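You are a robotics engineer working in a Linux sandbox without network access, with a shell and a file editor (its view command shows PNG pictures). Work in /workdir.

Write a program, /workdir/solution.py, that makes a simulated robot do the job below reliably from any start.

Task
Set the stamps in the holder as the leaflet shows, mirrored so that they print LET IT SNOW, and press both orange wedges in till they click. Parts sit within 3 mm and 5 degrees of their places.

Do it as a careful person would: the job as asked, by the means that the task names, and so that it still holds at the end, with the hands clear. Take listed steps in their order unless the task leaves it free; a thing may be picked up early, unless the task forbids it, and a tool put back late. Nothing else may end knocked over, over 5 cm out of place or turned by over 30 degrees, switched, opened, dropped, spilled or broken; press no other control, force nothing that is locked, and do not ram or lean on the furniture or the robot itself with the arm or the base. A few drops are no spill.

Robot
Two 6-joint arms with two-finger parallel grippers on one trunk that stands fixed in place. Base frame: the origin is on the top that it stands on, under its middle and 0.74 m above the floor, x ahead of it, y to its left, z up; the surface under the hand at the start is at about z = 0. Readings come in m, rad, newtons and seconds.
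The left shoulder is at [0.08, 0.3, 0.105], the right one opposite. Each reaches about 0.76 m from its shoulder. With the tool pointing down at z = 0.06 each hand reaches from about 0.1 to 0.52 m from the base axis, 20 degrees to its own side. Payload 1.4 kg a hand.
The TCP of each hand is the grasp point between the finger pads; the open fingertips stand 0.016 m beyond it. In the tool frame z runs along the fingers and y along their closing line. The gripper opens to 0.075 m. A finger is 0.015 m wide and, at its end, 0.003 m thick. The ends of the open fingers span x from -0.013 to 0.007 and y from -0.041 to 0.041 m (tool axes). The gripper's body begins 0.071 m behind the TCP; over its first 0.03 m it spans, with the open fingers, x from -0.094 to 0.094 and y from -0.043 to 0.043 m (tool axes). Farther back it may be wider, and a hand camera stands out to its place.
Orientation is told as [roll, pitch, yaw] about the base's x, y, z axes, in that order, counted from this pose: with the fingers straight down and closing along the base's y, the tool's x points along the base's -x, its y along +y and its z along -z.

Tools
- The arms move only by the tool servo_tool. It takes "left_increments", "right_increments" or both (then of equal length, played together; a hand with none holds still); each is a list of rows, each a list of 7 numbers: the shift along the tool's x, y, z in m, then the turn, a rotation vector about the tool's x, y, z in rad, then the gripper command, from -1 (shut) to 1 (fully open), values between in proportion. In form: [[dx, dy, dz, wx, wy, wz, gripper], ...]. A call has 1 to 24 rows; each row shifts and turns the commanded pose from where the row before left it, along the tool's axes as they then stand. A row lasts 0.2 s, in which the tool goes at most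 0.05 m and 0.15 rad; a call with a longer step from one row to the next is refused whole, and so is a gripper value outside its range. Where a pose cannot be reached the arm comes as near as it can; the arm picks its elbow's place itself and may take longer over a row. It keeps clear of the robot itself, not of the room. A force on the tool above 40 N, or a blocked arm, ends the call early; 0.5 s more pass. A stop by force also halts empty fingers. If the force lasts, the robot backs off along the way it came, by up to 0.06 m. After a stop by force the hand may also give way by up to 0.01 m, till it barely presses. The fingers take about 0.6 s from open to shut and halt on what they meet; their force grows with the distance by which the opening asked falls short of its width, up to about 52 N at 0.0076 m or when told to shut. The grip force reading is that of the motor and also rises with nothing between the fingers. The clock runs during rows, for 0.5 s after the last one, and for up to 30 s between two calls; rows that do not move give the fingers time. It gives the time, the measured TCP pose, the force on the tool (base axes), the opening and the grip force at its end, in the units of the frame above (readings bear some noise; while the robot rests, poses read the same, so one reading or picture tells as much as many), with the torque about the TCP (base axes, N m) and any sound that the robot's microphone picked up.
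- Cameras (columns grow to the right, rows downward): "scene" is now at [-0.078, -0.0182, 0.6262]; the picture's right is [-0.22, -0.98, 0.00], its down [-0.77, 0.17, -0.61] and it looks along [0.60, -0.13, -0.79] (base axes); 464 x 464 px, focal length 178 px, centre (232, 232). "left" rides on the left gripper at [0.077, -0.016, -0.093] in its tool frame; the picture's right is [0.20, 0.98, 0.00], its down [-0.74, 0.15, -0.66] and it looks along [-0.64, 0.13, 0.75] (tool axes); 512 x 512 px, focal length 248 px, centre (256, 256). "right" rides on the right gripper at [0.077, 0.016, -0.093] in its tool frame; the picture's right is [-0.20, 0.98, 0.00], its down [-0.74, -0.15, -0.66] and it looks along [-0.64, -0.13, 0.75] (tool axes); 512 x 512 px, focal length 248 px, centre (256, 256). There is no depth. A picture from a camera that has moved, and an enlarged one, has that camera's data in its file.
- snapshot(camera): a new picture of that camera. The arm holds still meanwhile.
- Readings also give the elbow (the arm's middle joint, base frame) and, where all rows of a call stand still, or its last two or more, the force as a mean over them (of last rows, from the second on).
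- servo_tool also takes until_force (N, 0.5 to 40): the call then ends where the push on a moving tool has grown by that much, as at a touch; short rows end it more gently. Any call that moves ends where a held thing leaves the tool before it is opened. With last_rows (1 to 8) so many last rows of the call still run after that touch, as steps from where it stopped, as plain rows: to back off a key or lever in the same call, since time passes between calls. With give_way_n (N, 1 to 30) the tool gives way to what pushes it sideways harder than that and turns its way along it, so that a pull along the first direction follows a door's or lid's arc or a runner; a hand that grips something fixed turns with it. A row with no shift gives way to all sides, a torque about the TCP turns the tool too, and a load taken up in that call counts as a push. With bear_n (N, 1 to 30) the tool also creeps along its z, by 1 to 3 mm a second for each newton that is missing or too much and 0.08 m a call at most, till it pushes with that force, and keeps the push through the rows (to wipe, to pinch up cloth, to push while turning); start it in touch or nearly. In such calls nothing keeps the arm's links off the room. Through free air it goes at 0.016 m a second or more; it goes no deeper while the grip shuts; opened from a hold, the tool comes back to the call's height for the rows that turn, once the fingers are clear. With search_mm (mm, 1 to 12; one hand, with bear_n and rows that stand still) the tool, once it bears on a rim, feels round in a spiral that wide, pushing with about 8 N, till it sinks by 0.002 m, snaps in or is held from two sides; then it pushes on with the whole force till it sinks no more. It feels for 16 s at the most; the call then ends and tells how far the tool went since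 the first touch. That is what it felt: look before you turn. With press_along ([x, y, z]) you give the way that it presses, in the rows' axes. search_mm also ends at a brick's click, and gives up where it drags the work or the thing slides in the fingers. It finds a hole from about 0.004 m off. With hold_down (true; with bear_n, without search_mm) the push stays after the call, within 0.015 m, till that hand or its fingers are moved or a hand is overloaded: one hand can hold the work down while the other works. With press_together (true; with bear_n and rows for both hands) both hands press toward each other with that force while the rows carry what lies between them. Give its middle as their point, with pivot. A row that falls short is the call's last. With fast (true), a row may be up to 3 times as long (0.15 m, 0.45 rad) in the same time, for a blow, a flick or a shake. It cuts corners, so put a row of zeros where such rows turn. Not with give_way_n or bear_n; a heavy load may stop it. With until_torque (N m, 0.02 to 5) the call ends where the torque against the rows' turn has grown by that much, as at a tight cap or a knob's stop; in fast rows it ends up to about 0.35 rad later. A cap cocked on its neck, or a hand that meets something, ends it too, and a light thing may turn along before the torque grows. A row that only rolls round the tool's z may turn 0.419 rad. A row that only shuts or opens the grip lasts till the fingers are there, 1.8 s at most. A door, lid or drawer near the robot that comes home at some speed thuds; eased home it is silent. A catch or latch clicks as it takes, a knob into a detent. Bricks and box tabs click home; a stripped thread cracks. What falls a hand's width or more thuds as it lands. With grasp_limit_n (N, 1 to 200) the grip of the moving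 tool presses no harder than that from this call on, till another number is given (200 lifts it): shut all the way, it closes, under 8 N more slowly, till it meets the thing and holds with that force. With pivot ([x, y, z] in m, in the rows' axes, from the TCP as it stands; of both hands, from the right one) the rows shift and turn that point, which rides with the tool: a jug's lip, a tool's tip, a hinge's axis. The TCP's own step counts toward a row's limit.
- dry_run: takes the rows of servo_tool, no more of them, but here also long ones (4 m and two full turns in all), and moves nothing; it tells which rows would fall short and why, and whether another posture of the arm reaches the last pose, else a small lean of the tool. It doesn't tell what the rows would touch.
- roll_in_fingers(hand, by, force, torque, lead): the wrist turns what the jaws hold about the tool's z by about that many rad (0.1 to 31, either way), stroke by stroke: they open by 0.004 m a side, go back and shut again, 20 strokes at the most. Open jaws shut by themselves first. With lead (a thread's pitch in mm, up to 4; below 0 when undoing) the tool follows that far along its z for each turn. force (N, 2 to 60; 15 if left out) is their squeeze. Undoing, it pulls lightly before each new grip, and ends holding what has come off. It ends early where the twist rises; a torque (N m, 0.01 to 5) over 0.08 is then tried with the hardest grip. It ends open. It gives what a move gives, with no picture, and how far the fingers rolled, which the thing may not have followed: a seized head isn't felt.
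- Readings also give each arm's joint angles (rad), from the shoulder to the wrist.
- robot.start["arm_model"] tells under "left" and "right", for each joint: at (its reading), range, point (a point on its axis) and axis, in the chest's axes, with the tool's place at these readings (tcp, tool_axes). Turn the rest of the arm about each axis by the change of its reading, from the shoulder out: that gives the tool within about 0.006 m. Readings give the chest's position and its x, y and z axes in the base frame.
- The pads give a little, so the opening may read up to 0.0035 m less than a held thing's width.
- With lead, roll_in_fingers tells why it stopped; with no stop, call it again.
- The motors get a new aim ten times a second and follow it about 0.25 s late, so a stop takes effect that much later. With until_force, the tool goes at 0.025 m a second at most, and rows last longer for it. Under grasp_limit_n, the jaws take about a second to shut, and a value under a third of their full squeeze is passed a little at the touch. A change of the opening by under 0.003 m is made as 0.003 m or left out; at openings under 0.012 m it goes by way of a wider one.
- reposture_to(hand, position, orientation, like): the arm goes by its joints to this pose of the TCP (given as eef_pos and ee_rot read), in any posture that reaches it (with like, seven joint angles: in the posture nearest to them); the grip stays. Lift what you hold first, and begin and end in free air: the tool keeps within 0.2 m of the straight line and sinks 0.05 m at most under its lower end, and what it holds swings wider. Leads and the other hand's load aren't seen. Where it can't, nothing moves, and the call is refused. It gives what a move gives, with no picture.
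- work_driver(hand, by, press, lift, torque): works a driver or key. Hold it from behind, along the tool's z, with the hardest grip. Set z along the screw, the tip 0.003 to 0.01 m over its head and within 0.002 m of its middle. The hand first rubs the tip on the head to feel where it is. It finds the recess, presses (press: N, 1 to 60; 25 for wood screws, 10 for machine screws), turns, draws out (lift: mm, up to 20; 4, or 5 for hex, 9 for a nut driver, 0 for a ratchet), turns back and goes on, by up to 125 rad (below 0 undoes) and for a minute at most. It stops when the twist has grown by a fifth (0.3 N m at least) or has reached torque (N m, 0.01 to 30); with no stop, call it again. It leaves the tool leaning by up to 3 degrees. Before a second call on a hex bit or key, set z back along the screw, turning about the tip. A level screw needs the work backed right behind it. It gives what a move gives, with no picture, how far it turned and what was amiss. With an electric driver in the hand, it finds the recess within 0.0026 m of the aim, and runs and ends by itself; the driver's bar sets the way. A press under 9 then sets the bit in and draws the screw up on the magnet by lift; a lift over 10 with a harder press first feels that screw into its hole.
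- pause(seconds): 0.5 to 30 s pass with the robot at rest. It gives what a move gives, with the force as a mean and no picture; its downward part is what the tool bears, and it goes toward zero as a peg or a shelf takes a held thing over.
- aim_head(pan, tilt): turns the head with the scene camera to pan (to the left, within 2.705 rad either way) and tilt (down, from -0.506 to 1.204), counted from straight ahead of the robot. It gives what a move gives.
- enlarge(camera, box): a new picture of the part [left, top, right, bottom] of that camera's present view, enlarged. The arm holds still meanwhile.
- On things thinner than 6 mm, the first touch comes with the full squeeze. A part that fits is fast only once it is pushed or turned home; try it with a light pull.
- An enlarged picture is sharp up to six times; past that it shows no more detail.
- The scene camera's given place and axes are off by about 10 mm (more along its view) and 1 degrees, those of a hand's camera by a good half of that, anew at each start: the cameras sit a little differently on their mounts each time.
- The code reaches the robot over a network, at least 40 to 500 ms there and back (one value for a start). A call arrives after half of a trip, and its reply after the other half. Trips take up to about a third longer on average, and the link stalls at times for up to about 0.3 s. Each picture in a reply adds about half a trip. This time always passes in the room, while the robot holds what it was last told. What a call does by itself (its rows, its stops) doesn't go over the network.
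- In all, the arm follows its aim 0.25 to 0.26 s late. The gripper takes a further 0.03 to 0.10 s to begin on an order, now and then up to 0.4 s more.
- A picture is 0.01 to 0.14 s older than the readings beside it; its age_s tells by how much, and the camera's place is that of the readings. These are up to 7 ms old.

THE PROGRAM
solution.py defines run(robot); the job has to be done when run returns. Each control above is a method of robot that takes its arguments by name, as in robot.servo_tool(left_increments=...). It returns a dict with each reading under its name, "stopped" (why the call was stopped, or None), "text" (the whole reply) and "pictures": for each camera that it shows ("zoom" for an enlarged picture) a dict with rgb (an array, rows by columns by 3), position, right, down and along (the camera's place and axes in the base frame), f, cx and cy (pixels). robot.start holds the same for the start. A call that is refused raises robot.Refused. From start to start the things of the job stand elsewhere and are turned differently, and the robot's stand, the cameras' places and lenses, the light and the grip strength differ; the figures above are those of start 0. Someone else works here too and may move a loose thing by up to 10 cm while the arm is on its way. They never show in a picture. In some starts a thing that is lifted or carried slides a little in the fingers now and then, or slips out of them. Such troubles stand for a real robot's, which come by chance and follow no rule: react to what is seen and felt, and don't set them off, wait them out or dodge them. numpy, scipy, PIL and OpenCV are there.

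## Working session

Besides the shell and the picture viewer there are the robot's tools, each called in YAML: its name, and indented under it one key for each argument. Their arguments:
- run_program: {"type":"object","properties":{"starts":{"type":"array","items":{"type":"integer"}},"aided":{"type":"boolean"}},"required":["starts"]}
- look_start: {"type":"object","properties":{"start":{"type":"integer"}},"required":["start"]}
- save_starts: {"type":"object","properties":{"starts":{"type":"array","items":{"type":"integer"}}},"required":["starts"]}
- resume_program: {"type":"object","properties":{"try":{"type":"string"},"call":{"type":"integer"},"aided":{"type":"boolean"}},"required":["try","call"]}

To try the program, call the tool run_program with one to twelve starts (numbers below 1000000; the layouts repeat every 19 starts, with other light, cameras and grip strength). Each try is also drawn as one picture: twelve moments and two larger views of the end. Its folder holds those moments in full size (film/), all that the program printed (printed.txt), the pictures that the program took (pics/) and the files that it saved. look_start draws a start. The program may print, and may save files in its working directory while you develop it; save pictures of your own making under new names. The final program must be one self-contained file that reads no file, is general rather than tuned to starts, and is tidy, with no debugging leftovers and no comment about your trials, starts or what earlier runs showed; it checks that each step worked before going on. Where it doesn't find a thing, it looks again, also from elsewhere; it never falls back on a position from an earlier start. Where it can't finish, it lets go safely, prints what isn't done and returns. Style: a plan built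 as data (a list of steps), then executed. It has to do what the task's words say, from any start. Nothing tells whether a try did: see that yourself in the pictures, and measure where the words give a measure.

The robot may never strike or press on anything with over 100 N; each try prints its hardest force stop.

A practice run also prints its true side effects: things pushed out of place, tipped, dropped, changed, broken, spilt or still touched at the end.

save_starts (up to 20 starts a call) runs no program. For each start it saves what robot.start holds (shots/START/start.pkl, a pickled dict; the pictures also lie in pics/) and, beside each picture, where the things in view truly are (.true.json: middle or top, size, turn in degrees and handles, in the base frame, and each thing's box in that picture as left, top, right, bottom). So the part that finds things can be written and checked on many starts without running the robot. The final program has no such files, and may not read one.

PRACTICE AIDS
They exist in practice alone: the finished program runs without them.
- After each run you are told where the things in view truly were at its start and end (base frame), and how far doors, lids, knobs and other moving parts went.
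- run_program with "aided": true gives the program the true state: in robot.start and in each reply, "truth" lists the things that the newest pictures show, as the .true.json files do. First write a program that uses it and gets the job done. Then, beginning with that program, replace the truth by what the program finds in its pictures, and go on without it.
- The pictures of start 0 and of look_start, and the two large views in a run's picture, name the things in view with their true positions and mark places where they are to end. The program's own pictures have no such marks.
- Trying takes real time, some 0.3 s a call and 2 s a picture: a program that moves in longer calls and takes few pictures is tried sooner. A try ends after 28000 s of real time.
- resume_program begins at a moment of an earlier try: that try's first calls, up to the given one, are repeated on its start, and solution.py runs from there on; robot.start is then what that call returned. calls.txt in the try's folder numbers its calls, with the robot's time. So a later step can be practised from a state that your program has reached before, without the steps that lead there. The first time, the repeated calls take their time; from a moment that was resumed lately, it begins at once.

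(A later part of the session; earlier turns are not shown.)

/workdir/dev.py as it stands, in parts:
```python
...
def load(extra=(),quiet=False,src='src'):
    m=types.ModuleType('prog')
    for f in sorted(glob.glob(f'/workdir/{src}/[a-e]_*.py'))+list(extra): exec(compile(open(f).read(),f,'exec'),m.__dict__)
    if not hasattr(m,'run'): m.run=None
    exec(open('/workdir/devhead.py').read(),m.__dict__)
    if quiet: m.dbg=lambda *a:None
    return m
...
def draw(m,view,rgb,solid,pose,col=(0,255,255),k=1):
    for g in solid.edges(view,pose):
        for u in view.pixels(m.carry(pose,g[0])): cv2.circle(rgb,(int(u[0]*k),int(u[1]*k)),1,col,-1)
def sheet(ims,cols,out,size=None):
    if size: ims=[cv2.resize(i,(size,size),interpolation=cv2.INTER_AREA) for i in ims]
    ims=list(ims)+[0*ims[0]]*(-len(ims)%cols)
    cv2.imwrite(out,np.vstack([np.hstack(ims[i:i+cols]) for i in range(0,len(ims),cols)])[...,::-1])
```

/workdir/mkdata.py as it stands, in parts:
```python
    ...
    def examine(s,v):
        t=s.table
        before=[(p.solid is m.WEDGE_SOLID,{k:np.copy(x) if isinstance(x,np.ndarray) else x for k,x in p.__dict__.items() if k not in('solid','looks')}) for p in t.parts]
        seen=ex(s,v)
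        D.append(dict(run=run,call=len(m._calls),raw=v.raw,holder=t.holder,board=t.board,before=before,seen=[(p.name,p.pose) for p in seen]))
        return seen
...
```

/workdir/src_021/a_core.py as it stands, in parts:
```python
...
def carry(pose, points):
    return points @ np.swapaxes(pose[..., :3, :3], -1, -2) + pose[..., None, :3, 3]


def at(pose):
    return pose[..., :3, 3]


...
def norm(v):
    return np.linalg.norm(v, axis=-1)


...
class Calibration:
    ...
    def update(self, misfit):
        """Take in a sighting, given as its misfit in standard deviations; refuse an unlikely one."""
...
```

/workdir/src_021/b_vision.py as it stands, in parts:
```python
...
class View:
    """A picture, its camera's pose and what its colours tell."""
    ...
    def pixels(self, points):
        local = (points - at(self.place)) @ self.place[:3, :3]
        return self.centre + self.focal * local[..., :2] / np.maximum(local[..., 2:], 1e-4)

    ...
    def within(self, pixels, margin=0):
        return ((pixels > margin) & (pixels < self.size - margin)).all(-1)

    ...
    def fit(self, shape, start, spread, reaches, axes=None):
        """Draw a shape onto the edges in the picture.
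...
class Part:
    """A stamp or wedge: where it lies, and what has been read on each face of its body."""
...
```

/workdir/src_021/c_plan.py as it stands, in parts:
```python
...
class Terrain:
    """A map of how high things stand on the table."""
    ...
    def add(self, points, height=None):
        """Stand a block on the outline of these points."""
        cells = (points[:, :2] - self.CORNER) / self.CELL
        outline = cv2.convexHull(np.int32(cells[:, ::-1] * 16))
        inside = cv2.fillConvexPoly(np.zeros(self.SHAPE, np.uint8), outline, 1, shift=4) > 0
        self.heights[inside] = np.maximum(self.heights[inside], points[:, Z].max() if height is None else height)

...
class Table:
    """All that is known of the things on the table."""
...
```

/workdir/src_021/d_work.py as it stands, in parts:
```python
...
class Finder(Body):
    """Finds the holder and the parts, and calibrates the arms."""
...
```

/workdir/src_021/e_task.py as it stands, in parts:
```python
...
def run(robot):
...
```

```bash
cd /workdir; cat src/d_work.py
```

```text
# ---------------------------------------------------------------------------- moving and looking

class Mishap(Exception):
    """A move did not go as planned; the step may be tried again."""


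class Stop(Mishap):
    """The robot ended a move early."""


class Body:
    """The robot's arms and cameras, in true poses."""

    FULLY_OPEN = 75 * MM

    def __init__(self, robot):
        self.robot, start = robot, robot.start
        self.arms = [Arm(side, start) for side in ("right", "left")]
        self.table = Table(self.arms)
        self.joints = {arm: arm.inverse(reported_tool(start, arm.side)) for arm in self.arms}
        self.aim = dict(self.joints)
        self.opening = {arm: self.FULLY_OPEN for arm in self.arms}
        self.lenses, self.gains = dict(start["pictures"]), {}
        self.scene_error = np.eye(4)
        self.readings, self.clicks = start, 0
        self.held, self.grasp, self.active = None, None, None

    def tool(self, arm):
        return arm.tool(self.joints[arm])

    def width(self, arm):
        return self.readings[arm.side + "_gripper_width"]

    def lose(self, part):
        """Forget a part, but not to look where it was."""
        self.table.parts.remove(part)
        self.table.leads.append(np.r_[at(part.pose)[:2], self.table.support(at(part.pose)) + STAMP_SIDE / 2])

    def play(self, arm, rows, **options):
        grip = 2 * self.opening[arm] / self.FULLY_OPEN - 1
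        for first in range(0, len(rows), 24):
            increments = [[*map(float, row), grip] for row in rows[first:first + 24]]
            try:
                reply = self.robot.servo_tool(**{arm.side + "_increments": increments}, **options)
            except self.robot.Refused as refusal:
                self.aim[arm] = self.joints[arm]
                raise Mishap(f"a move was refused: {refusal}") from None
            self.readings = reply
            self.joints[arm] = arm.inverse(reported_tool(reply, arm.side))
            self.clicks += bool(re.search("heard:.*(snap|click)", reply["text"]))
            dbg("  play", arm.side, len(increments), "t", reply["t"], at(self.tool(arm)) * 1e3, "F", reply[arm.side + "_wrist_force"], "w", self.width(arm), reply["stopped"] or "", [l for l in reply["text"].split("\n") if l[:5] not in ("left_", "right", "chest", "head ", "left ") and l[:2] != "t:" or "reach" in l] or "")
            dropped = self.held and self.width(arm) < 8 * MM
            if dropped or reply["stopped"] or "out of reach" in reply["text"]:
                self.aim[arm] = self.joints[arm]
                if dropped:
                    self.held.put(self.tool(arm) @ np.linalg.inv(self.grasp))
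                    self.lose(self.held)
                    self.held = None
                    raise Mishap("the part slipped out")
                raise Stop(reply["stopped"]) if reply["stopped"] else Mishap("a pose was out of reach")

    def follow(self, arm, waypoints, pace=0.04, **options):
        """Drive through joint waypoints in as few rows as the pace allows; a repeated one is a halt."""
        rows, here = [], self.aim[arm]
        for leg in np.split(waypoints, np.flatnonzero((np.diff(waypoints, axis=0) == 0).all(1)) + 1):
            leg = np.vstack([here, leg])
            distance, angle = apart(arm.forward(leg[:-1]), arm.forward(leg[1:]))
            effort = np.maximum.reduce([distance / pace, angle / 0.13, abs(np.diff(leg, axis=0)).max(1) / 0.2])
            run = np.r_[0, np.cumsum(effort + 1e-9)]
            where = np.linspace(0, run[-1], int(run[-1]) + 2)
            poses = arm.forward(vectors(*(np.interp(where, run, joint) for joint in leg.T)))
            rows += [*step_between(poses[:-1], poses[1:]), np.zeros(6)]
            here = leg[-1]
        self.aim[arm] = here
        self.play(arm, rows, **options)

    def settle(self, arm, share=0.25):
        """In free air, let part of what the arm trails its command count toward the next move."""
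        self.aim[arm] = self.aim[arm] + share * (self.joints[arm] - self.aim[arm])

    def straight(self, arm, start, end):
        """Joint waypoints along a straight line, ending with a halt."""
        joints = arm.joints_for(start @ twist(np.r_[np.linspace(0, 1, 7)[1:], 1][:, None] * step_between(start, end)))
        if (arm.slack(joints) < -0.03).any():
            raise Mishap("a pose is out of reach")
        return joints

    def move(self, arm, *tools, pace=0.012, **options):
        """Go straight from pose to pose."""
        poses = [arm.tool(self.aim[arm]), *tools]
        self.follow(arm, np.vstack([self.straight(arm, a, b) for a, b in zip(poses, tools)])[:-1], pace, **options)
        dbg("  off", step_between(tools[-1], self.tool(arm)) / np.repeat([MM, DEG], 3))

    def feel(self, arm, tool, force, pace=2 * MM):
        """Go slowly toward a pose; true if something was met on the way."""
        try:
            self.move(arm, tool, pace=pace, until_force=force)
        except Stop:
            return True
        return False

    def travel(self, arm, joints, margin=12 * MM):
        """Go over everything on the table to these joint readings, once the other arm is at home."""
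        if self.active not in (None, arm):
            self.go_home(self.active)
        self.active = arm
        points = np.vstack(arm.shape(max(self.opening[arm], OPENING)))
        if self.held:
            points = np.vstack([points, carry(np.linalg.inv(self.grasp), self.held.solid.envelope)])
        skyline = self.table.terrain(self.held).widened(margin + 2 * MM, SKYLINE)
        self.follow(arm, find_path(skyline, arm, points, self.aim[arm], joints, margin))
        self.settle(arm)
        if apart(arm.forward(self.joints[arm]), arm.forward(joints))[0] > 20 * MM:
            raise Mishap("the arm fell short")

    def go_home(self, arm):
        self.active = None
        self.travel(arm, arm.home, 30 * MM)
        self.active = None

    def set_fingers(self, arm, opening):
        self.opening[arm] = opening
        self.play(arm, np.zeros((1, 6)))

    def release(self, arm):
        self.set_fingers(arm, min(self.width(arm) + 11 * MM, self.FULLY_OPEN))

    def look(self, arm=None, around=None):
        """A picture from a hand's camera or else the scene's, enlarged round some points if they are given."""
        camera = arm.side if arm else "scene"
        if around is None:
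            picture = self.lenses[camera] = self.robot.snapshot(camera=camera)["pictures"][camera]
        else:
            lens = self.lenses[camera]
            size = len(lens["rgb"])
            place = self.tool(arm) @ arm.eye() if arm else reported_camera(lens) @ self.scene_error
            local = carry(np.linalg.inv(place), around)
            pixels = size / 2 + lens["f"] * local[:, :2] / np.maximum(local[:, 2:], 0.02)
            side = int(np.clip(np.ptp(pixels, axis=0).max(), size / 6, size - 2))
            left, top = (int(v) for v in np.clip((pixels.min(0) + pixels.max(0) - side) / 2, 0, size - side))
            picture = self.robot.enlarge(camera=camera, box=[left, top, left + side, top + side])["pictures"]["zoom"]
        if self.gains.get(camera) is None:
            self.gains[camera] = white_balance([picture])
        gains = self.gains[camera]
        return View(picture, self.tool(arm) @ arm.eye() if arm else reported_camera(picture) @ self.scene_error,
                    np.ones(3, np.float32) if gains is None else gains)


class Finder(Body):
    """Finds the holder and the parts, and calibrates the arms."""

    def clear_the_view(self):
        for arm in self.arms:
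            self.go_home(arm)

    def holder_from_above(self):
        """The holder's pose and the close picture that shows it; the head looks round for it if need be."""
        for pan in (None, 0.0, -0.5, 0.5):
            if pan is not None:
                self.robot.aim_head(pan=pan, tilt=0.95)
            rough = self.look().find_holder()
            if rough is not None:
                view = self.look(around=carry(rough, 1.4 * rectangle(*HOLDER_HALF)))
                holder = view.find_holder()
                if holder is not None:
                    arrows = carry(holder @ HALF_TURNS, grid([38.5, 40.5], [-2, 0, 2], [0]) * MM)
                    return holder @ HALF_TURNS[view.sample(view.red_ink, arrows).sum(1).argmax()], view
        raise Trouble("the holder is not in sight")

    def find_holder(self):
        holder, view = self.holder_from_above()
        self.calibration = Calibration(self.arms, moved_to(holder, view.point_at(view.pixels(at(holder)), HOLDER_TOP)))
        self.table.holder = self.calibration.holder()
        self.align_scene(holder, view)

    def align_scene(self, holder, view):
        """Correct the scene camera's pose so that it sees the holder where it is, and map the table."""
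        self.scene_error = self.scene_error @ np.linalg.inv(view.place) @ self.table.holder @ np.linalg.inv(holder) @ view.place
        dbg("scene error", step_between(np.eye(4), self.scene_error) / np.repeat([MM, DEG], 3))
        self.table.lay_out(self.look())

    def calibrate(self, side):
        """Look at the holder from postures that differ as much as can be."""
        arm = next(arm for arm in self.arms if arm.side == side)
        holder = self.table.holder
        joints, cameras = lookouts(self.table, arm, at(holder), [0.22, 0.29, 0.36], 40 * MM, np.array([-20, 0, 20]) * DEG)
        corners = carry(np.linalg.inv(cameras), carry(holder, rectangle(*HOLDER_HALF)))
        slopes = corners[..., :2] / corners[..., 2:]
        framed = (abs(slopes) < 0.88).all((1, 2)) & (slopes[..., Y] < 0.12).all(1)
        steep = unit(at(cameras) - at(holder))[:, Z] > 0.55
        joints = joints[framed & steep]
        if not len(joints):
            raise Trouble(f"the {side} camera cannot get the holder in view")
        novelty = 9 - norm(joints - np.median(joints, 0))
        good = 0
        for _ in range(10):
            chosen = joints[novelty.argmax()]
            novelty = np.minimum(novelty, norm((joints - chosen) * [1, 1, 1, 1, 1, 0.5]))
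            try:
                self.travel(arm, chosen, 35 * MM)
            except Mishap:
                self.recover()
                continue
            good += self.sight_holder(arm, self.look(arm, carry(self.table.holder, rectangle(*np.add(HOLDER_HALF, 0.035)))))
            if good == 6:
                break
        if good < 3:
            raise Trouble(f"the {side} arm could not be calibrated")
        dbg("errors", arm.errors / np.r_[[DEG] * 10, [MM] * 3, [DEG] * 3], at(self.table.holder) * 1e3)
        self.opening[arm] = OPENING
        self.go_home(arm)

    def sight_holder(self, arm, view):
        """Take a view of the whole holder into the calibration."""
        holder = view.find_holder()
        if holder is None:
            return False
        holder = np.linalg.inv(view.place) @ nearest(holder @ HALF_TURNS, self.table.holder)
        keep("sight", arm.side, self.joints[arm], holder)
        taken = self.calibration.saw_holder(arm, self.joints[arm], holder)
        if not taken and apart(view.place @ holder, self.table.holder)[0] > 12 * MM:
            self.calibration.loosen_holder(0.1, 0.5)
            taken = self.calibration.saw_holder(arm, self.joints[arm], holder)
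        self.move_holder(self.calibration.holder())
        return taken

    def sense_holder(self, arm):
        """The holder's pose as the hand camera sees it from close by; it is sought anew if it has been moved."""
        holder, share = self.look(arm).fit_holder(self.table.holder)
        keep("sense", arm.side, arm.errors, self.joints[arm], holder)
        dbg("  holder", share, step_between(self.table.holder, holder) / np.repeat([MM, DEG], 3))
        if share < 0.3:
            self.recover()
            looks = []
            for _ in range(4):
                view = self.visit(at(self.table.holder), [0.29, 0.36], looks, radius=None, arms=[arm])
                if view is not None and self.sight_holder(arm, view):
                    break
            raise Mishap("the holder is not where it was")
        return holder

    def move_holder(self, holder):
        for part in self.table.parts:
            if part.seat is not None:
                part.put(holder @ np.linalg.inv(self.table.holder) @ part.pose)
        self.table.holder = holder

    def survey(self):
        """Find and read all the parts."""
        self.align_scene(*self.holder_from_above())
        self.search(lambda: len(self.table.parts) >= sum(len(row) + 1 for row in ROWS))
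        dbg("parts", [(part.name, (at(part.pose) * 1e3).round().tolist(), round(float(part.pose[Z, Z]), 2)) for part in self.table.parts])

    def search(self, done):
        """Look from above, then with the hands all over the table, till what is wanted has been found."""
        self.glance()
        self.follow_leads()
        if done():
            return
        if self.active:
            self.go_home(self.active)
            self.glance()
            self.follow_leads()
        low, high = self.table.region()
        spots = grid(np.arange(0.1, high[X], 0.18), np.arange(low[Y] + 0.1, high[Y], 0.18), [0.02])
        hidden_first = np.argsort(np.min([norm(spots[:, :2] - arm.base - [0.08, 0.08 * arm.outward]) for arm in self.arms], 0)
                                  + 0.5 * (spots[:, Y] > 0))
        for spot in spots[hidden_first]:
            if done():
                return
            view = self.visit(spot, [0.28, 0.36], [], radius=None)
            if view:
                self.notice(view)
                self.follow_leads()

    def glance(self):
        """Note from above whatever looks like a part and is not known."""
        low, high = self.table.region()
        middle = (low[Y] + high[Y]) / 2
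        for ys in ((low[Y] + 0.05, middle + 0.03), (middle - 0.03, high[Y] - 0.05)):
            self.notice(self.look(around=grid([0.05, high[X]], ys, [0.02])))

    def unexplained(self, view, parts):
        """The patches in a view that look like parts on the table, other than these."""
        low, high = self.table.region()
        pixels = grid(np.arange(view.size[1]), np.arange(view.size[0]))[:, ::-1] + 0.5
        points = view.point_at(pixels, 0.034)[:, :2]
        mask = view.parts & ((points > low) & (points < high)).all(1).reshape(view.parts.shape)
        mask &= 1 - view.cover(carry(self.table.holder @ shift(41 * MM, 0, 0), rectangle(7 * MM, 10 * MM)))
        for part in parts:
            if view.within(view.pixels(at(part.pose)), -100):
                mask &= 1 - view.cover(carry(part.pose, part.solid.envelope * 1.25))
        return mask

    def notice(self, view):
        table = self.table
        mask = self.unexplained(view, table.parts)
        for point in view.blobs(cv2.morphologyEx(mask, cv2.MORPH_OPEN, disc(2))):
            known = [*table.leads, *table.dead_ends]
            if point[X] < table.board[:, X].max() + 8 * MM and all(norm(point - other) > 18 * MM for other in known):
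                table.leads.append(point)
        dbg("leads", len(table.leads))

    def follow_leads(self):
        table = self.table
        while table.leads:
            lead = min(table.leads, key=lambda point: point[Y])
            looks, count = [], len(table.parts)
            for _ in range(3):
                view = self.visit(lead, [0.17, 0.22, 0.3], looks)
                if view is None:
                    break
                self.examine(view)
                if any(norm(at(part.pose) - lead) < 25 * MM for part in table.parts) or view.sample(view.parts, lead + 0.5 * STAMP_SOLID.corners).mean() < 0.1:
                    break
            if len(table.parts) <= count:
                table.dead_ends.append(lead)
            table.leads = [other for other in table.leads if other is not lead]

    def visit(self, point, distances, looks, faces=None, radius=65 * MM, arms=None):
        """Take a picture of a point with a hand, from a new direction or one that shows certain faces."""
        options = []
        for arm in arms or self.arms:
            joints, cameras = lookouts(self.table, arm, point, distances, 18 * MM)
            away = unit(at(cameras) - point)
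            costs = (3 * abs(away[:, Z] - 0.82) + 4 * norm(at(cameras) - point) + 0.5 * (arm is not self.active)
                     + 0.15 * abs(joints - self.joints[arm]).max(1, initial=0))
            for look in looks:
                costs += 4 * np.maximum(away @ look - 0.6, 0)
            if faces is not None:
                costs -= 3 * np.clip(away @ faces.T, 0, 0.7).sum(1)
            options += [(cost, arm, q, look) for cost, q, look in zip(costs, joints, away)]
        for _ in range(3):
            if not options:
                break
            _, arm, joints, look = min(options, key=lambda option: option[0])
            if not self.held:
                self.opening[arm] = OPENING
            try:
                self.travel(arm, joints)
            except Mishap as mishap:
                dbg("MISHAP", mishap)
                self.recover()
                options = [option for option in options if option[1] is not arm or norm(option[2] - joints) > 0.6]
                continue
            looks.append(look)
            return self.look(arm, cloud(point, radius) if radius else None)
        return None

    def examine(self, view):
        """Bring the list of loose parts up to date with a close picture; returns the parts that it shows."""
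        table = self.table
        mask = self.unexplained(view, [part for part in table.parts if part.seat is not None])
        rest, seen = mask.copy(), []
        for _ in range(6):
            _, thickness, _, pixel = cv2.minMaxLoc(cv2.distanceTransform(np.pad(rest, 1), cv2.DIST_L2, 3)[1:-1, 1:-1])
            point = view.point_at(np.array(pixel, float), 20 * MM)
            if thickness < 6 * MM * view.scale(point):
                break
            solid, pose, score = view.find_part(rest, point, table.support, table.loose())
            rest &= 1 - cv2.circle(0 * rest, pixel, int(thickness), 1, -1)
            dbg(" part?", "wedge" if solid is WEDGE_SOLID else "stamp", score, None if pose is None else at(pose) * 1e3)
            if score < 0.75 or not view.within(view.pixels(carry(pose, solid.corners)), 3).all():
                continue
            rest &= 1 - view.cover(carry(pose, solid.envelope * 1.1))
            mask &= 1 - view.cover(carry(pose, solid.envelope * 1.1))
            near = [part for part in table.loose() if part.solid is solid and norm(at(part.pose) - at(pose)) < 16 * MM]
            part = near[0] if near else Part(solid, pose)
            dbg("  moved", step_between(part.body, nearest(pose @ CUBE_TURNS, part.body)) / np.repeat([MM, DEG], 3) if near else "new")
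            part.saw(view, pose)
            dbg("  is", part.name, np.sort(part.match.ravel())[:-4:-1], "up", part.pose[Z, :3], "yaw", np.arctan2(part.pose[Y, X], part.pose[X, X]) / DEG - 90)
            table.parts += [] if near else [part]
            seen.append(part)
        for part in table.loose():
            points = carry(part.pose, 0.5 * part.solid.corners)
            if (part not in seen and view.within(view.pixels(points), 3).all()
                    and view.sample(mask | view.dark, points).mean() < 0.3):
                dbg("  gone", part.name)
                table.parts.remove(part)
        table.leads = [lead for lead in table.leads if all(norm(at(part.pose) - lead) > 12 * MM for part in seen)]
        return seen

    def recover(self):
        """Rise clear of whatever the hand has met and take up an easy posture."""
        arm = self.active
        if arm is None:
            return
        with contextlib.suppress(Mishap):
            if not self.held and self.width(arm) > self.opening[arm] + 8 * MM:
                self.release(arm)
            if self.tool(arm)[Z, 3] < 0.08:
                self.move(arm, hovering(self.tool(arm), 30 * MM))
        with contextlib.suppress(Mishap):
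            self.travel(arm, arm.ready)
```

```bash
cd /workdir; cat src/e_task.py; cat dev.py mkdata.py t16.py t7.py
```

```text
# ---------------------------------------------------------------------------- the job

def seat_of(row, place):
    """The pose, in the holder's frame, of the part at a place in a row, counted from the right."""
    y = -SLOT_HALF[Y] + (place + 0.5) * STAMP_SIDE
    if place < len(ROWS[row]):
        return shift(SLOT_X[row], y, STAMP_SIDE / 2 - SLOT_DEPTH)
    return shift(SLOT_X[row], (y - STAMP_SIDE / 2 + SLOT_HALF[Y]) / 2, WEDGE_SOLID.top - SLOT_DEPTH)


class Worker(Finder):
    """Carries the parts to their seats."""

    GAP, POISE = 5 * MM, SLOT_DEPTH + 3 * MM
    TOLERANCE = np.array([0.8 * MM, 2 * MM, 3 * MM, 3 * DEG, 1.5 * DEG, 1 * DEG])

    def set_part(self, name, row, place):
        seat, part = seat_of(row, place), None
        self.clicks = 0
        for _ in range(20):
            try:
                if not self.held:
                    part = self.choose(name, part)
                    self.pick_up(part, seat)
                if self.deliver(name, seat):
                    return
            except Mishap as mishap:
                dbg("MISHAP", mishap)
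                self.recover()
        raise Trouble(f"{name} could not be set")

    def choose(self, name, last):
        """The part to take next: the one in work, else one with the right face, else one that is unread."""
        def candidates(wanted):
            return [part for part in self.table.loose() if part.name == wanted]

        self.follow_leads()
        if last in candidates(name):
            return last
        for _ in range(3):
            for part in candidates(None):
                while not candidates(name) and part in candidates(None) and len(part.looks) < 2:
                    faces = (part.body @ FACES)[part.sight < 0.4, :3, Z]
                    view = self.visit(at(part.pose), [0.17, 0.22, 0.3], part.looks, faces)
                    if view is None:
                        break
                    self.examine(view)
            found = candidates(name) or (name != WEDGE and candidates(None))
            if found:
                return min(found, key=lambda part: norm(at(part.pose) - at(self.table.holder)))
            self.table.dead_ends = []
            self.search(lambda: candidates(name) or (name != WEDGE and candidates(None)))
        raise Trouble(f"{name} was not found")

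    def pick_up(self, wanted, seat):
        """Pick up the wanted part or, if it is hemmed in, a neighbour."""
        by_distance = sorted((norm(at(part.pose) - at(wanted.pose)), i) for i, part in enumerate(self.table.loose()))
        for part in [self.table.loose()[i] for distance, i in by_distance if distance < 70 * MM]:
            self.route = Route(self.table, part, seat)
            cost, arm, tool, skew = self.route.first_grip()
            dbg("PICK", part.name, arm.side, cost, at(tool) * 1e3, "tilt", np.arcsin(tool[Z, X]) / DEG, "skew", skew / DEG)
            if np.isfinite(cost):
                break
        else:
            raise Trouble(f"{wanted.name or 'a stamp'} cannot be gripped where it lies")
        try:
            self.opening[arm] = opening_for(skew)
            self.travel(arm, arm.joints_for(hovering(tool)))
            self.grip(arm, part, self.aim_grip(arm, part, tool), skew)
        except Mishap:
            self.table.bans.append((arm, tool))
            raise
        if skew:
            self.route.tries = 0
        part.looks = []
        self.move(arm, hovering(self.tool(arm)))
        self.check_grasp(arm, 2 * MM)

    def aim_grip(self, arm, part, tool):
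        """Look at the part from just above it and fit the tool's pose to what is seen."""
        expected, name = part.pose, part.name
        if part not in self.examine(self.look(arm, cloud(at(expected), 55 * MM))):
            if part in self.table.parts:
                self.lose(part)
            raise Mishap("the part is not where it was")
        tool = part.pose @ np.linalg.inv(expected) @ tool
        reach = Reach(self.table, arm, part, self.opening[arm])
        tool = shift(0, 0, np.clip(4 * MM - reach.terrain.clearance(tool, reach.tips), 0, 3 * MM)) @ tool
        if part.name != name or apart(part.pose, expected)[1] > 12 * DEG or np.isinf(reach.cost(tool)):
            raise Mishap("the part needs another grip")
        return tool

    def lower(self, arm, tool):
        if self.feel(arm, tool, 10, 4 * MM) and apart(self.tool(arm), tool)[0] > 5 * MM:
            raise Mishap("the fingers met something")

    def grip(self, arm, part, tool, skew):
        """Shut the fingers on the part; their opening tells whether they hold it, and how far it is still askew."""
        self.move(arm, hovering(tool, 26 * MM))
        self.settle(arm)
        self.lower(arm, tool)
        self.set_fingers(arm, 0)
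        grasps = np.linalg.inv(swivelled(part.pose, skew * np.linspace(0, 1, 7))) @ tool
        misfits = abs(np.ptp(grasps[:, :3, Y] @ part.solid.envelope.T, axis=1) - self.width(arm) - 1.2 * MM)
        if misfits.min() > 3.3 * MM:
            self.set_fingers(arm, max(opening_for(skew), self.width(arm) + 6 * MM))
            raise Mishap("the grip missed")
        x, _, z, _, pitch, _ = step_between(tool, self.tool(arm))
        self.held, self.grasp = part, grasps[misfits.argmin()] @ shift(x, 0, z) @ turn(Y, pitch)

    def check_grasp(self, arm, sideways=0.3 * MM):
        """Measure how the part lies between the fingers, in case it has slid."""
        part, tool = self.held, self.tool(arm)
        expected = tool @ np.linalg.inv(self.grasp)
        view = self.look(arm, cloud(at(expected), 33 * MM))
        keep("grasp", part.name, arm.errors, self.grasp, view.place, tool)
        best = (expected, 0.55)
        for sunk, pitch in grid([0, 4 * MM, 8 * MM], [0, -12 * DEG, 12 * DEG]):
            start = moved_to(tool @ turn(Y, pitch) @ np.linalg.inv(self.grasp), at(expected) - [0, 0, sunk])
            pose, shares = view.fit(part.solid, start, [2.5 * MM, sideways, 2.5 * MM, 0.3 * DEG, 4 * DEG, 0.3 * DEG],
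                                    np.array([3, 2, 1.5, 1, 1]) * MM, tool)
            score = shares[0] + 0.5 * shares[1]
            if score > best[1] + 0.1:
                best = (pose, score)
            if best[1] > 0.9:
                break
        dbg("  grasp", best[1], step_between(tool, moved_to(tool, at(best[0])))[:3] / MM, at(np.linalg.inv(self.grasp)) / MM, step_between(moved_to(tool, 0), moved_to(best[0] @ self.grasp, 0))[3:] / DEG)
        self.grasp = np.linalg.inv(best[0]) @ tool
        part.put(best[0])

    def deliver(self, name, seat):
        """Take the held part to its seat if this grip allows, else to a free spot; true once it is seated."""
        arm = self.active
        goal = self.route.goal(arm, self.grasp) if self.held.name == name else None
        if goal is None:
            self.put_down(arm)
            return False
        try:
            self.insert(arm, np.linalg.inv(self.table.holder) @ goal)
        except Mishap:
            self.route.tries -= 1
            if self.route.tries == 0:
                self.table.bans.append((arm, goal @ self.grasp))
            raise
        return True

    def put_down(self, arm):
        cost, spot, tool = self.route.stopover(arm, self.grasp)
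        dbg("PUT", cost, spot, None if tool is None else np.arcsin(tool[Z, X]) / DEG)
        if spot is None:
            raise Trouble("there is no free spot to put a part down")

        def landing(height):
            pose = tool @ np.linalg.inv(self.grasp)
            return moved_to(pose, spot + [0, 0, self.held.solid.rest_height(pose) + height]) @ self.grasp

        try:
            self.travel(arm, arm.joints_for(landing(HOVER)))
            self.check_grasp(arm)
            if self.feel(arm, landing(9 * MM), 9, 4 * MM):
                self.table.leads.append(spot + [0, 0, STAMP_SIDE / 2])
                raise Mishap("the spot is taken")
        except Mishap:
            self.route.forgo(spot)
            raise
        self.feel(arm, landing(-5 * MM), 6, 1.5 * MM)
        dbg("  landed", step_between(landing(0), self.tool(arm)) / np.repeat([MM, DEG], 3))
        self.let_go(arm)

    def let_go(self, arm):
        self.held.put(level(self.tool(arm) @ np.linalg.inv(self.grasp)))
        self.held = None
        self.release(arm)
        self.move(arm, hovering(self.tool(arm), 32 * MM))

    def insert(self, arm, seat):
        """Lower the held part into the slot, slide it up to its neighbour and let go."""
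        part = self.held
        gap, push = (1 * MM, 0) if part.name == WEDGE else (self.GAP, -3 * MM)

        def tool_at(x, y, z):
            return holder @ shift(x, y, z) @ seat @ self.grasp

        def miss(x, y, z):
            return step_between(holder @ shift(at(seat) + [x, y, z]),
                                self.tool(arm) @ np.linalg.inv(self.grasp) @ moved_to(seat, 0).T)

        holder = self.table.holder
        self.travel(arm, arm.joints_for(tool_at(0, gap, 38 * MM)))
        holder = self.sense_holder(arm)
        self.check_grasp(arm)
        self.move(arm, tool_at(0, gap, 32 * MM))
        if self.feel(arm, tool_at(0, gap, self.POISE + 1 * MM), 12, 4 * MM):
            raise Mishap("something is in the way over the slot")
        for sideways in np.array([0, 0, 1.5, -1.5, 3, -3]) * MM:
            for _ in range(4):
                self.settle(arm, 0.4)
                holder = self.sense_holder(arm)
                dbg("  aim", miss(sideways, gap, self.POISE) / np.repeat([MM, DEG], 3))
                if (abs(miss(sideways, gap, self.POISE)) < self.TOLERANCE).all():
                    break
                self.move(arm, tool_at(sideways, gap, self.POISE), pace=4 * MM)
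            met = self.feel(arm, tool_at(sideways, gap, 3 * MM), 15, 1.5 * MM)
            dbg("  IN", met, miss(0, gap, 0) / np.repeat([MM, DEG], 3))
            if miss(0, gap, 0)[Z] < 7 * MM:
                break
            self.move(arm, tool_at(sideways, gap, self.POISE + 2 * MM), pace=4 * MM)
            self.check_grasp(arm)
        else:
            raise Mishap("the part does not enter the slot")
        tips = carry(seat @ self.grasp, arm.shape(STAMP_SIDE)[0])
        self.move(arm, tool_at(0, push, max(2.5 * MM, 2.5 * MM - tips[:, Z].min())), pace=2 * MM)
        self.feel(arm, tool_at(0, push, -4 * MM), 7, 1.5 * MM)
        dbg("  floor", miss(0, 0, 0) / np.repeat([MM, DEG], 3))
        self.let_go(arm)
        holder = self.sense_holder(arm)
        view = self.look(arm, cloud(at(holder @ seat), 40 * MM))
        keep("seated", part.name, holder, seat, view.place)
        if not view.shows_seated(part.name, holder @ seat):
            raise Mishap("the part does not sit right")
        part.put(self.table.holder @ seat)
        part.seat = seat

    def press_wedge(self, row):
        """Press a row's wedge straight down till it clicks: under the flat fingertips, or else held by its top."""
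        seat = seat_of(row, len(ROWS[row]))
        wedge = min(self.table.parts, key=lambda part: norm(at(part.pose) - at(self.table.holder @ seat)))
        on_top = seat @ shift(0, 0, WEDGE_SOLID.top) @ HALF_TURNS @ DOWN @ shift(2 * MM, 0, -16 * MM)
        astride = seat @ shift(0, 0, 4 * MM) @ turn(Z, 90 * DEG) @ turn(Y, np.arange(-15, 16, 5) * DEG) @ GRIP
        for grips, opening in [(on_top, 6 * MM), (astride, OPENING)] * 3:
            tools = shift(0, 0, 4 * MM) @ self.table.holder @ grips
            costs = np.array([Reach(self.table, arm, wedge, opening).cost(tools) + 0.5 * (arm is not self.active)
                              for arm in self.arms])
            which, best = np.unravel_index(costs.argmin(), costs.shape)
            dbg("PRESS", self.arms[which].side, opening, costs, self.clicks)
            if np.isinf(costs.min()):
                continue
            try:
                self.press(self.arms[which], grips[best], opening)
            except Mishap as mishap:
                dbg("MISHAP", mishap)
                self.recover()
            if self.clicks:
                return
            self.table.bans.append((self.arms[which], tools[best]))
        raise Trouble("the wedge does not click")

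    def press(self, arm, grip, opening):
        self.opening[arm] = opening
        self.travel(arm, arm.joints_for(shift(0, 0, 30 * MM) @ self.table.holder @ grip))
        for height in (22 * MM, 11 * MM):
            tool = self.sense_holder(arm) @ grip
            self.move(arm, shift(0, 0, height) @ tool, pace=4 * MM)
            self.settle(arm)
        self.lower(arm, tool)
        if opening == OPENING:
            self.set_fingers(arm, 0)
        for depth in np.arange(5, 31, 2.5) * MM:
            self.move(arm, shift(0, 0, -depth) @ tool, pace=1.5 * MM)
            dbg("  depth", depth * 1e3, self.readings[arm.side + "_wrist_force"], self.clicks)
            if self.clicks or self.readings[arm.side + "_wrist_force"][Z] > 31:
                break
        self.move(arm, tool, pace=4 * MM)
        self.set_fingers(arm, opening)
        self.move(arm, hovering(tool, 30 * MM))

    def check_rows(self):
        """Look at the finished holder and make sure that every part sits in its place."""
        looks, wrong = [], None
        for _ in range(4):
            view = self.visit(at(self.table.holder), [0.22, 0.26, 0.3], looks, radius=115 * MM)
            if view is not None:
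                holder, _ = view.fit_holder(self.table.holder)
                wrong = [part for part in (self.table.parts if wrong is None else wrong)
                         if part.seat is not None and not view.shows_seated(part.name, holder @ part.seat)]
                if not wrong:
                    return
        raise Trouble("not seen in place: " + ", ".join(part.name for part in wrong or self.table.parts))

    def withdraw(self):
        """Put down what is held and take the hands away."""
        for _ in range(4):
            try:
                if self.held:
                    self.put_down(self.active)
                if self.active:
                    self.go_home(self.active)
                return
            except (Mishap, Trouble):
                self.recover()
        raise Trouble("the hands could not be withdrawn")


def make_plan():
    """The job as a list of steps: what each achieves, the Worker's method and its arguments."""
    plan = [("clear the view", Worker.clear_the_view, ()),
            ("find the holder", Worker.find_holder, ()),
            ("calibrate the right arm", Worker.calibrate, ("right",)),
            ("calibrate the left arm", Worker.calibrate, ("left",)),
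            ("find the parts", Worker.survey, ())]
    for row, names in enumerate(ROWS):
        for place, name in enumerate([*names, WEDGE]):
            plan.append((f"set {name} in row {row + 1}", Worker.set_part, (name, row, place)))
        plan.append((f"press the wedge of row {row + 1} home", Worker.press_wedge, (row,)))
    return plan + [("check both rows", Worker.check_rows, ()), ("withdraw the hands", Worker.withdraw, ())]


def run(robot):
    worker, plan = Worker(robot), make_plan()
    for done, (_, action, arguments) in enumerate(plan):
        dbg("=====", plan[done][0])
        try:
            action(worker, *arguments)
        except (Trouble, Mishap) as trouble:
            print(f"Stopped: {trouble}. Not done: " + "; ".join(step[0] for step in plan[done:]))
            with contextlib.suppress(Trouble, Mishap):
                worker.withdraw()
            return
    print("Done: both rows are set and both wedges have clicked.")
import glob,pickle,types,sys,numpy as np,cv2
np.set_printoptions(precision=2,suppress=True,linewidth=180)
def load(extra=(),quiet=False,src='src'):
    m=types.ModuleType('prog')
    for f in sorted(glob.glob(f'/workdir/{src}/[a-e]_*.py'))+list(extra): exec(compile(open(f).read(),f,'exec'),m.__dict__)
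    if not hasattr(m,'run'): m.run=None
    exec(open('/workdir/devhead.py').read(),m.__dict__)
    if quiet: m.dbg=lambda *a:None
    return m
def log(run):
    start,calls=pickle.load(open(glob.glob(f'/workdir/runs/{run}*/log.pkl')[0],'rb'))
    return start,calls
def unpack(r):
    if 'pictures' not in r: return r
    return {**r,'pictures':{c:{**p,'rgb':cv2.imdecode(p['rgb'],1)} for c,p in r['pictures'].items()}}
class End(BaseException): pass
class Replay:
    class Refused(Exception): pass
    def __init__(s,run,m,stop=None): s.start,s.calls=log(run); s.i=0; s.m=m; s.stop=stop or len(s.calls)
    def __getattr__(s,name):
        def call(**k):
            if s.i>=s.stop: raise End('end of log')
            n,kk,r=s.calls[s.i]; s.i+=1; s.m._calls.append(0)
            if n!=name: raise End(f'diverged at {s.i}: {name} vs {n}')
            if 'refused' in r: raise s.Refused(r['refused'])
            return unpack(r)
        return call
def draw(m,view,rgb,solid,pose,col=(0,255,255),k=1):
    for g in solid.edges(view,pose):
        for u in view.pixels(m.carry(pose,g[0])): cv2.circle(rgb,(int(u[0]*k),int(u[1]*k)),1,col,-1)
def sheet(ims,cols,out,size=None):
    if size: ims=[cv2.resize(i,(size,size),interpolation=cv2.INTER_AREA) for i in ims]
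    ims=list(ims)+[0*ims[0]]*(-len(ims)%cols)
    cv2.imwrite(out,np.vstack([np.hstack(ims[i:i+cols]) for i in range(0,len(ims),cols)])[...,::-1])
# collect every examined view of some runs, replayed with the source they were made with
from dev import *
m=load(quiet=True,src=sys.argv[1])
vi=m.View.__init__
def init(s,p,place,g): vi(s,p,place,g); s.raw=({**p,'rgb':cv2.imencode('.png',p['rgb'])[1]},place,g)
m.View.__init__=init
ex=m.Finder.examine
for run in sys.argv[2:]:
    m._calls.clear();D=[]
    def examine(s,v):
        t=s.table
        before=[(p.solid is m.WEDGE_SOLID,{k:np.copy(x) if isinstance(x,np.ndarray) else x for k,x in p.__dict__.items() if k not in('solid','looks')}) for p in t.parts]
        seen=ex(s,v)
        D.append(dict(run=run,call=len(m._calls),raw=v.raw,holder=t.holder,board=t.board,before=before,seen=[(p.name,p.pose) for p in seen]))
        return seen
    m.Finder.examine=examine
    try: m._run(Replay(run,m))
    except End as e: print(e)
    print(run,len(D),len(m._calls));pickle.dump(D,open(f'data/{run}.pkl','wb'))
# replay a run up to a call and draw find_part's results for it
from dev import *
m=load(src=sys.argv[3] if len(sys.argv)>3 else 'src')
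run,n=sys.argv[1],int(sys.argv[2])
ims=[]
fp=m.View.find_part
def find_part(v,mask,point,ground,hints):
    r=fp(v,mask,point,ground,hints)
    if len(m._calls)==n:
        rgb=list(unpack(R.calls[n-1][2])['pictures'].values())[0]['rgb'].copy()
        print(r[2],r[1]); 
        if r[1] is not None: draw(m,v,rgb,r[0],r[1])
        ims.extend([rgb,np.uint8(np.clip(v.warmth*127+128,0,255))[...,None].repeat(3,2),(v.parts*255)[...,None].repeat(3,2)])
        pickle.dump((v.__dict__,mask,point),open('v.pkl','wb'))
    return r
m.View.find_part=find_part
m.dbg=lambda *a:None
R=Replay(run,m,n)
try: m._run(R)
except End as e: print(e)
sheet(ims,3,'pics/fit.png',500)
from dev import *
st,calls=log(sys.argv[1]);ims=[]
for n in eval(sys.argv[2]):
    r=unpack(calls[n-1][2])
    if 'pictures' not in r or not r['pictures']: continue
    rgb=np.clip(255*(list(r['pictures'].values())[0]['rgb']/255.)**0.75,0,255).astype(np.uint8).copy()
    cv2.putText(rgb,str(n),(5,25),0,0.8,(255,255,0),2);ims.append(rgb)
sheet(ims,int(sys.argv[3]) if len(sys.argv)>3 else 3,'pics/calls.png',int(sys.argv[4]) if len(sys.argv)>4 else 400)
```

```bash
cd /workdir; cat > t23.py <<'EOF'
# regression of examine() over the recorded views
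from dev import *
import time,json
src=sys.argv[1]; m=load(quiet=True,src=src)
files=sorted(glob.glob('data/*.pkl')) if len(sys.argv)<4 else [f for f in sorted(glob.glob('data/*.pkl')) if any(k in f for k in sys.argv[3:])]
def rebuild(m,d):
    p,place,g=d['raw']; v=m.View({**p,'rgb':cv2.imdecode(p['rgb'],1)},place,g)
    f=m.Finder.__new__(m.Finder); t=f.table=m.Table([])
    t.holder,t.board=d['holder'],d['board']; t.ground=m.Terrain(); t.ground.add(t.board,m.BOARD_TOP)
    for w,a in d['before']:
        q=m.Part(m.WEDGE_SOLID if w else m.STAMP_SOLID,a['body']); q.__dict__.update({k:np.copy(x) if isinstance(x,np.ndarray) else x for k,x in a.items()}); t.parts.append(q)
    return f,v
if __name__=='__main__':
    out=[];t0=time.time()
    for fn in files:
        for d in pickle.load(open(fn,'rb')):
            f,v=rebuild(m,d); cands=[]
            fp=m.View.find_part
            def find_part(vv,*a):
                r=fp(vv,*a); cands.append((r[0] is m.WEDGE_SOLID,r[1],r[2],r[1] is not None and vv.within(vv.pixels(m.carry(r[1],r[0].corners)),3).all(),a[1])); return r
            m.View.find_part=find_part
            seen=f.examine(v); m.View.find_part=fp
            out.append(dict(run=d['run'],call=d['call'],cands=cands,seen=[(p.name,p.pose,p.match.max()) for p in seen]))
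    pickle.dump(out,open(sys.argv[2],'wb')); print(len(out),time.time()-t0,sum(len(o['seen']) for o in out))
EOF
python3 t23.py src_021 reg_old.pkl; ls shots/0 shots/0/pics; python3 -c "
import json;d=json.load(open('/workdir/shots/11/pics/000_scene.true.json'));print(json.dumps(d)[:1500])"
```

```text
385 118.04500460624695 389
shots/0:
pics
start.pkl

shots/0/pics:
000_left.json
000_left.png
000_left.true.json
000_right.json
000_right.png
000_right.true.json
000_scene.json
000_scene.png
000_scene.true.json
{"time_s": 0.0, "things": [{"name": "letter l stamp", "centre": [0.375, 0.269, 0.021], "size": [0.024, 0.024, 0.026], "yaw": -97.0, "tilt": 0, "foot_top_z": [0.008, 0.035], "box": [141, 181, 152, 191]}, {"name": "letter e stamp", "centre": [0.11, -0.043, 0.017], "size": [0.024, 0.024, 0.026], "yaw": -76.0, "tilt": 25, "foot_top_z": [0.0, 0.034], "box": [241, 259, 253, 270]}, {"name": "letter t stamp", "centre": [0.322, -0.278, 0.021], "size": [0.024, 0.024, 0.026], "yaw": 62.0, "tilt": 0, "foot_top_z": [0.008, 0.035], "box": [313, 192, 324, 204]}, {"name": "snowflake peg stamp", "centre": [0.195, 0.344, 0.021], "size": [0.024, 0.024, 0.026], "yaw": 9.0, "tilt": 0, "foot_top_z": [0.008, 0.035], "box": [104, 231, 117, 242]}, {"name": "letter i stamp", "centre": [0.022, -0.151, 0.013], "size": [0.024, 0.024, 0.026], "yaw": -1.0, "tilt": 0, "foot_top_z": [0.0, 0.027], "box": [284, 291, 296, 302]}, {"name": "letter t stamp", "centre": [0.438, 0.16, 0.021], "size": [0.024, 0.024, 0.026], "yaw": 127.0, "tilt": 0, "foot_top_z": [0.008, 0.035], "box": [177, 165, 187, 177]}, {"name": "snowflake peg stamp", "centre": [0.241, 0.291, 0.021], "size": [0.024, 0.024, 0.026], "yaw": -45.0, "tilt": 0, "foot_top_z": [0.008, 0.035], "box": [125, 216, 139, 229]}, {"name": "letter s stamp",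 "centre": [0.319, 0.251, 0.021], "size": [0.024, 0.024, 0.026], "yaw": 178.0, "tilt": 0, "foot_top_z": [0.008, 0.035], "box": [144, 195, 155, 206]}, {"name": "letter n stamp", "centre": [0.398, -0.192, 0.021], 
```

```bash
cd /workdir; cat > t24.py <<'EOF'
# summarise a regression file: low scoring candidates and pose errors against the start truth
from dev import *
import json
m=load(quiet=True)
O=pickle.load(open(sys.argv[1],'rb'))
def truth(run):
    L=int(run.split('start')[1])%19; T={}
    for f in glob.glob(f'shots/{L}/pics/*.true.json'):
        for t in json.load(open(f))['things']:
            if 'stamp' in t['name'] and 'holder' not in t['name'] or 'wedge' in t['name']: T[tuple(t['centre'])]=t
    return list(T.values())
low=[];err=[];sc=[]
for o in O:
    T=truth(o['run']); C=np.array([t['centre'] for t in T])
    for w,p,s,inside,pt in o['cands']:
        c=pt if p is None else m.at(p)
        d=m.norm((C-c)[:,:2]); i=d.argmin()
        if inside and s<0.75: low.append((o['run'],o['call'],'w' if w else 's',round(s,2),(c*1e3).round(),T[i]['name'] if d[i]<0.025 else '-',T[i]['tilt'],round(d[i]*1e3)))
        if inside and s>=0.75 and d[i]<0.02: err.append((d[i]*1e3,(c-C[i])[2]*1e3,s,o['run'],o['call'],T[i]['name'],T[i]['tilt']))
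for l in low: print(*l)
e=np.array([x[:3] for x in err]); print(len(low),'low;',len(e),'matched; xy err pct',np.percentile(e[:,0],[50,90,99]),'z',np.percentile(abs(e[:,1]),[50,90,99]),'score',np.percentile(e[:,2],[5,25,50]))
for k in ('snow','letter','wedge'):
    e=np.array([x[:3] for x in err if k in x[5]]); print(k,len(e),np.percentile(e[:,0],[50,90,99]),np.percentile(e[:,2],[5,25,50]))
print([ (round(x[0],1),round(x[1],1),round(x[2],2),*x[3:]) for x in sorted(err,reverse=True)[:12]])
print('named',sum(n is not None for o in O for n,_,_ in o['seen']),'unnamed',sum(n is None for o in O for n,_,_ in o['seen']))
EOF
python3 t24.py reg_old.pkl
```

```text
019_start100 235 s 0.33 [412. 578.  11.] - 0 439
019_start101 266 s 0.55 [ 623. -273.   10.] - 0 157
019_start101 472 s 0.34 [ 584. -240.   19.] - 0 136
019_start101 496 s 0.37 [ 586. -260.   15.] - 0 127
019_start105 272 s 0.17 [657. -19.  12.] - 0 232
021_start106 46 s 0.53 [ 143. -325.   18.] snowflake peg stamp 0 16
021_start106 48 s 0.66 [ 138. -329.   19.] snowflake peg stamp 0 21
021_start106 50 s 0.52 [ 156. -335.   16.] - 0 29
021_start106 570 s 0.53 [ 142. -326.   17.] snowflake peg stamp 0 17
021_start106 572 s 0.64 [ 138. -329.   18.] snowflake peg stamp 0 21
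021_start106 574 s 0.53 [ 156. -336.   16.] - 0 30
021_start106 622 s 0.57 [ 142. -325.   18.] snowflake peg stamp 0 16
021_start106 624 s 0.5 [ 155. -323.   20.] snowflake peg stamp 0 18
021_start106 626 s 0.65 [ 136. -326.   19.] snowflake peg stamp 0 19
021_start106 676 s 0.59 [ 143. -320.   20.] snowflake peg stamp 0 11
021_start106 678 s 0.65 [ 139. -326.   19.] snowflake peg stamp 0 17
021_start106 680 s 0.51 [ 154. -334.   16.] - 0 27
021_start109 418 s 0.25 [ 544. -103.   15.] - 0 127
021_start110 229 s 0.32 [562.  18.  13.] - 90 115
021_start110 525 s 0.22 [657. -85.  15.] - 90 170
021_start111 269 s 0.56 [ 396. -320.   19.] - 0 47
021_start111 269 s 0.6 [ 364. -516.   13.] - 0 74
021_start111 490 s 0.69 [218.  59.  22.] - 0 31
23 low; 291 matched; xy err pct [ 9.61 16.09 18.72] z [2.2  4.99 8.3 ] score [0.99 1.08 1.14]
snow 65 [ 7.25 14.99 17.32] [1.   1.08 1.13]
letter 185 [10.12 16.28 18.76] [1.   1.08 1.14]
wedge 41 [11.31 16.   18.46] [1.05 1.13 1.17]
[(np.float64(19.5), np.float64(1.0), np.float64(1.11), '021_start110', 211, 'letter w stamp', 0), (np.float64(19.1), np.float64(1.8), np.float64(1.16), '021_start110', 470, 'letter w stamp', 0), (np.float64(18.9), np.float64(1.7), np.float64(1.13), '021_start110', 512, 'locking wedge', 90), (np.float64(18.7), np.float64(-2.2), np.float64(0.91), '021_start110', 229, 'letter w stamp', 0), (np.float64(18.4), np.float64(3.3), np.float64(1.11), '019_start101', 64, 'snowflake peg stamp', 0), (np.float64(18.4), np.float64(0.4), np.float64(1.11), '021_start110', 227, 'letter w stamp', 0), (np.float64(18.3), np.float64(4.0), np.float64(1.05), '021_start110', 95, 'letter e stamp', 0), (np.float64(18.2), np.float64(-3.5), np.float64(0.87), '021_start110', 229, 'letter s stamp', 0), (np.float64(18.0), np.float64(4.0), np.float64(1.05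), '021_start110', 51, 'letter e stamp', 0), (np.float64(17.9), np.float64(1.5), np.float64(1.1), '021_start110', 456, 'letter w stamp', 0), (np.float64(17.8), np.float64(3.1), np.float64(1.11), '021_start110', 59, 'locking wedge', 90), (np.float64(17.7), np.float64(1.3), np.float64(1.18), '021_start110', 57, 'letter w stamp', 0)]
named 371 unnamed 18
```

```bash
cd /workdir; cat > t25.py <<'EOF'
# draw recorded views: picture, warmth, parts mask with the present source
from dev import *
sys.argv=sys.argv[:1]+['src','x']+sys.argv[1:]
import importlib.util
spec=importlib.util.spec_from_file_location('t23','t23.py'); A=sys.argv[3:]; sys.argv=sys.argv[:3]
t=importlib.util.module_from_spec(spec); spec.loader.exec_module(t); m=t.m
ims=[]
for a in A:
    run,n=a.split(':')
    d=[d for d in pickle.load(open(glob.glob(f'data/*{run}.pkl')[0],'rb')) if d['call']==int(n)][0]
    f,v=t.rebuild(m,d); rgb=cv2.imdecode(d['raw'][0]['rgb'],1); rgb=np.clip(255*(rgb/255.)**0.75,0,255).astype(np.uint8)
    fp=m.View.find_part; pts=[]
    def find_part(vv,*a):
        r=fp(vv,*a); print(run,n,round(r[2],2),None if r[1] is None else m.at(r[1])*1e3); pts.append(vv.pixels(a[1]))
        if r[1] is not None: draw(m,vv,rgb,r[0],r[1])
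        return r
    m.View.find_part=find_part; seen=f.examine(v); m.View.find_part=fp; print([ (p.name,round(p.match.max(),2)) for p in seen])
    cls=np.zeros_like(rgb); cls[v.green]=(0,110,0); cls[v.dark]=(60,60,60); cls[v.warm]=(220,180,100); cls[v.teal]=(0,120,255)
    c=np.int32(np.clip(pts[0] if pts else v.size/2,130,v.size-130)); s=np.s_[c[1]-130:c[1]+130,c[0]-130:c[0]+130]
    ims+=[x[s] for x in (rgb,cls,np.uint8(np.clip(v.warmth*127+128,0,255))[...,None].repeat(3,2),(v.parts*255)[...,None].repeat(3,2))]
sheet(ims,4,'pics/fit.png',300)
EOF
python3 t25.py 106:46 106:48 106:50 111:490
```

```text
106 46 0.53 [ 142.58 -324.72   17.98]
[]
106 48 0.66 [ 138.08 -328.84   18.81]
[]
106 50 0.52 [ 155.65 -335.17   16.05]
[]
111 490 0.69 [217.85  58.56  21.63]
[]
```

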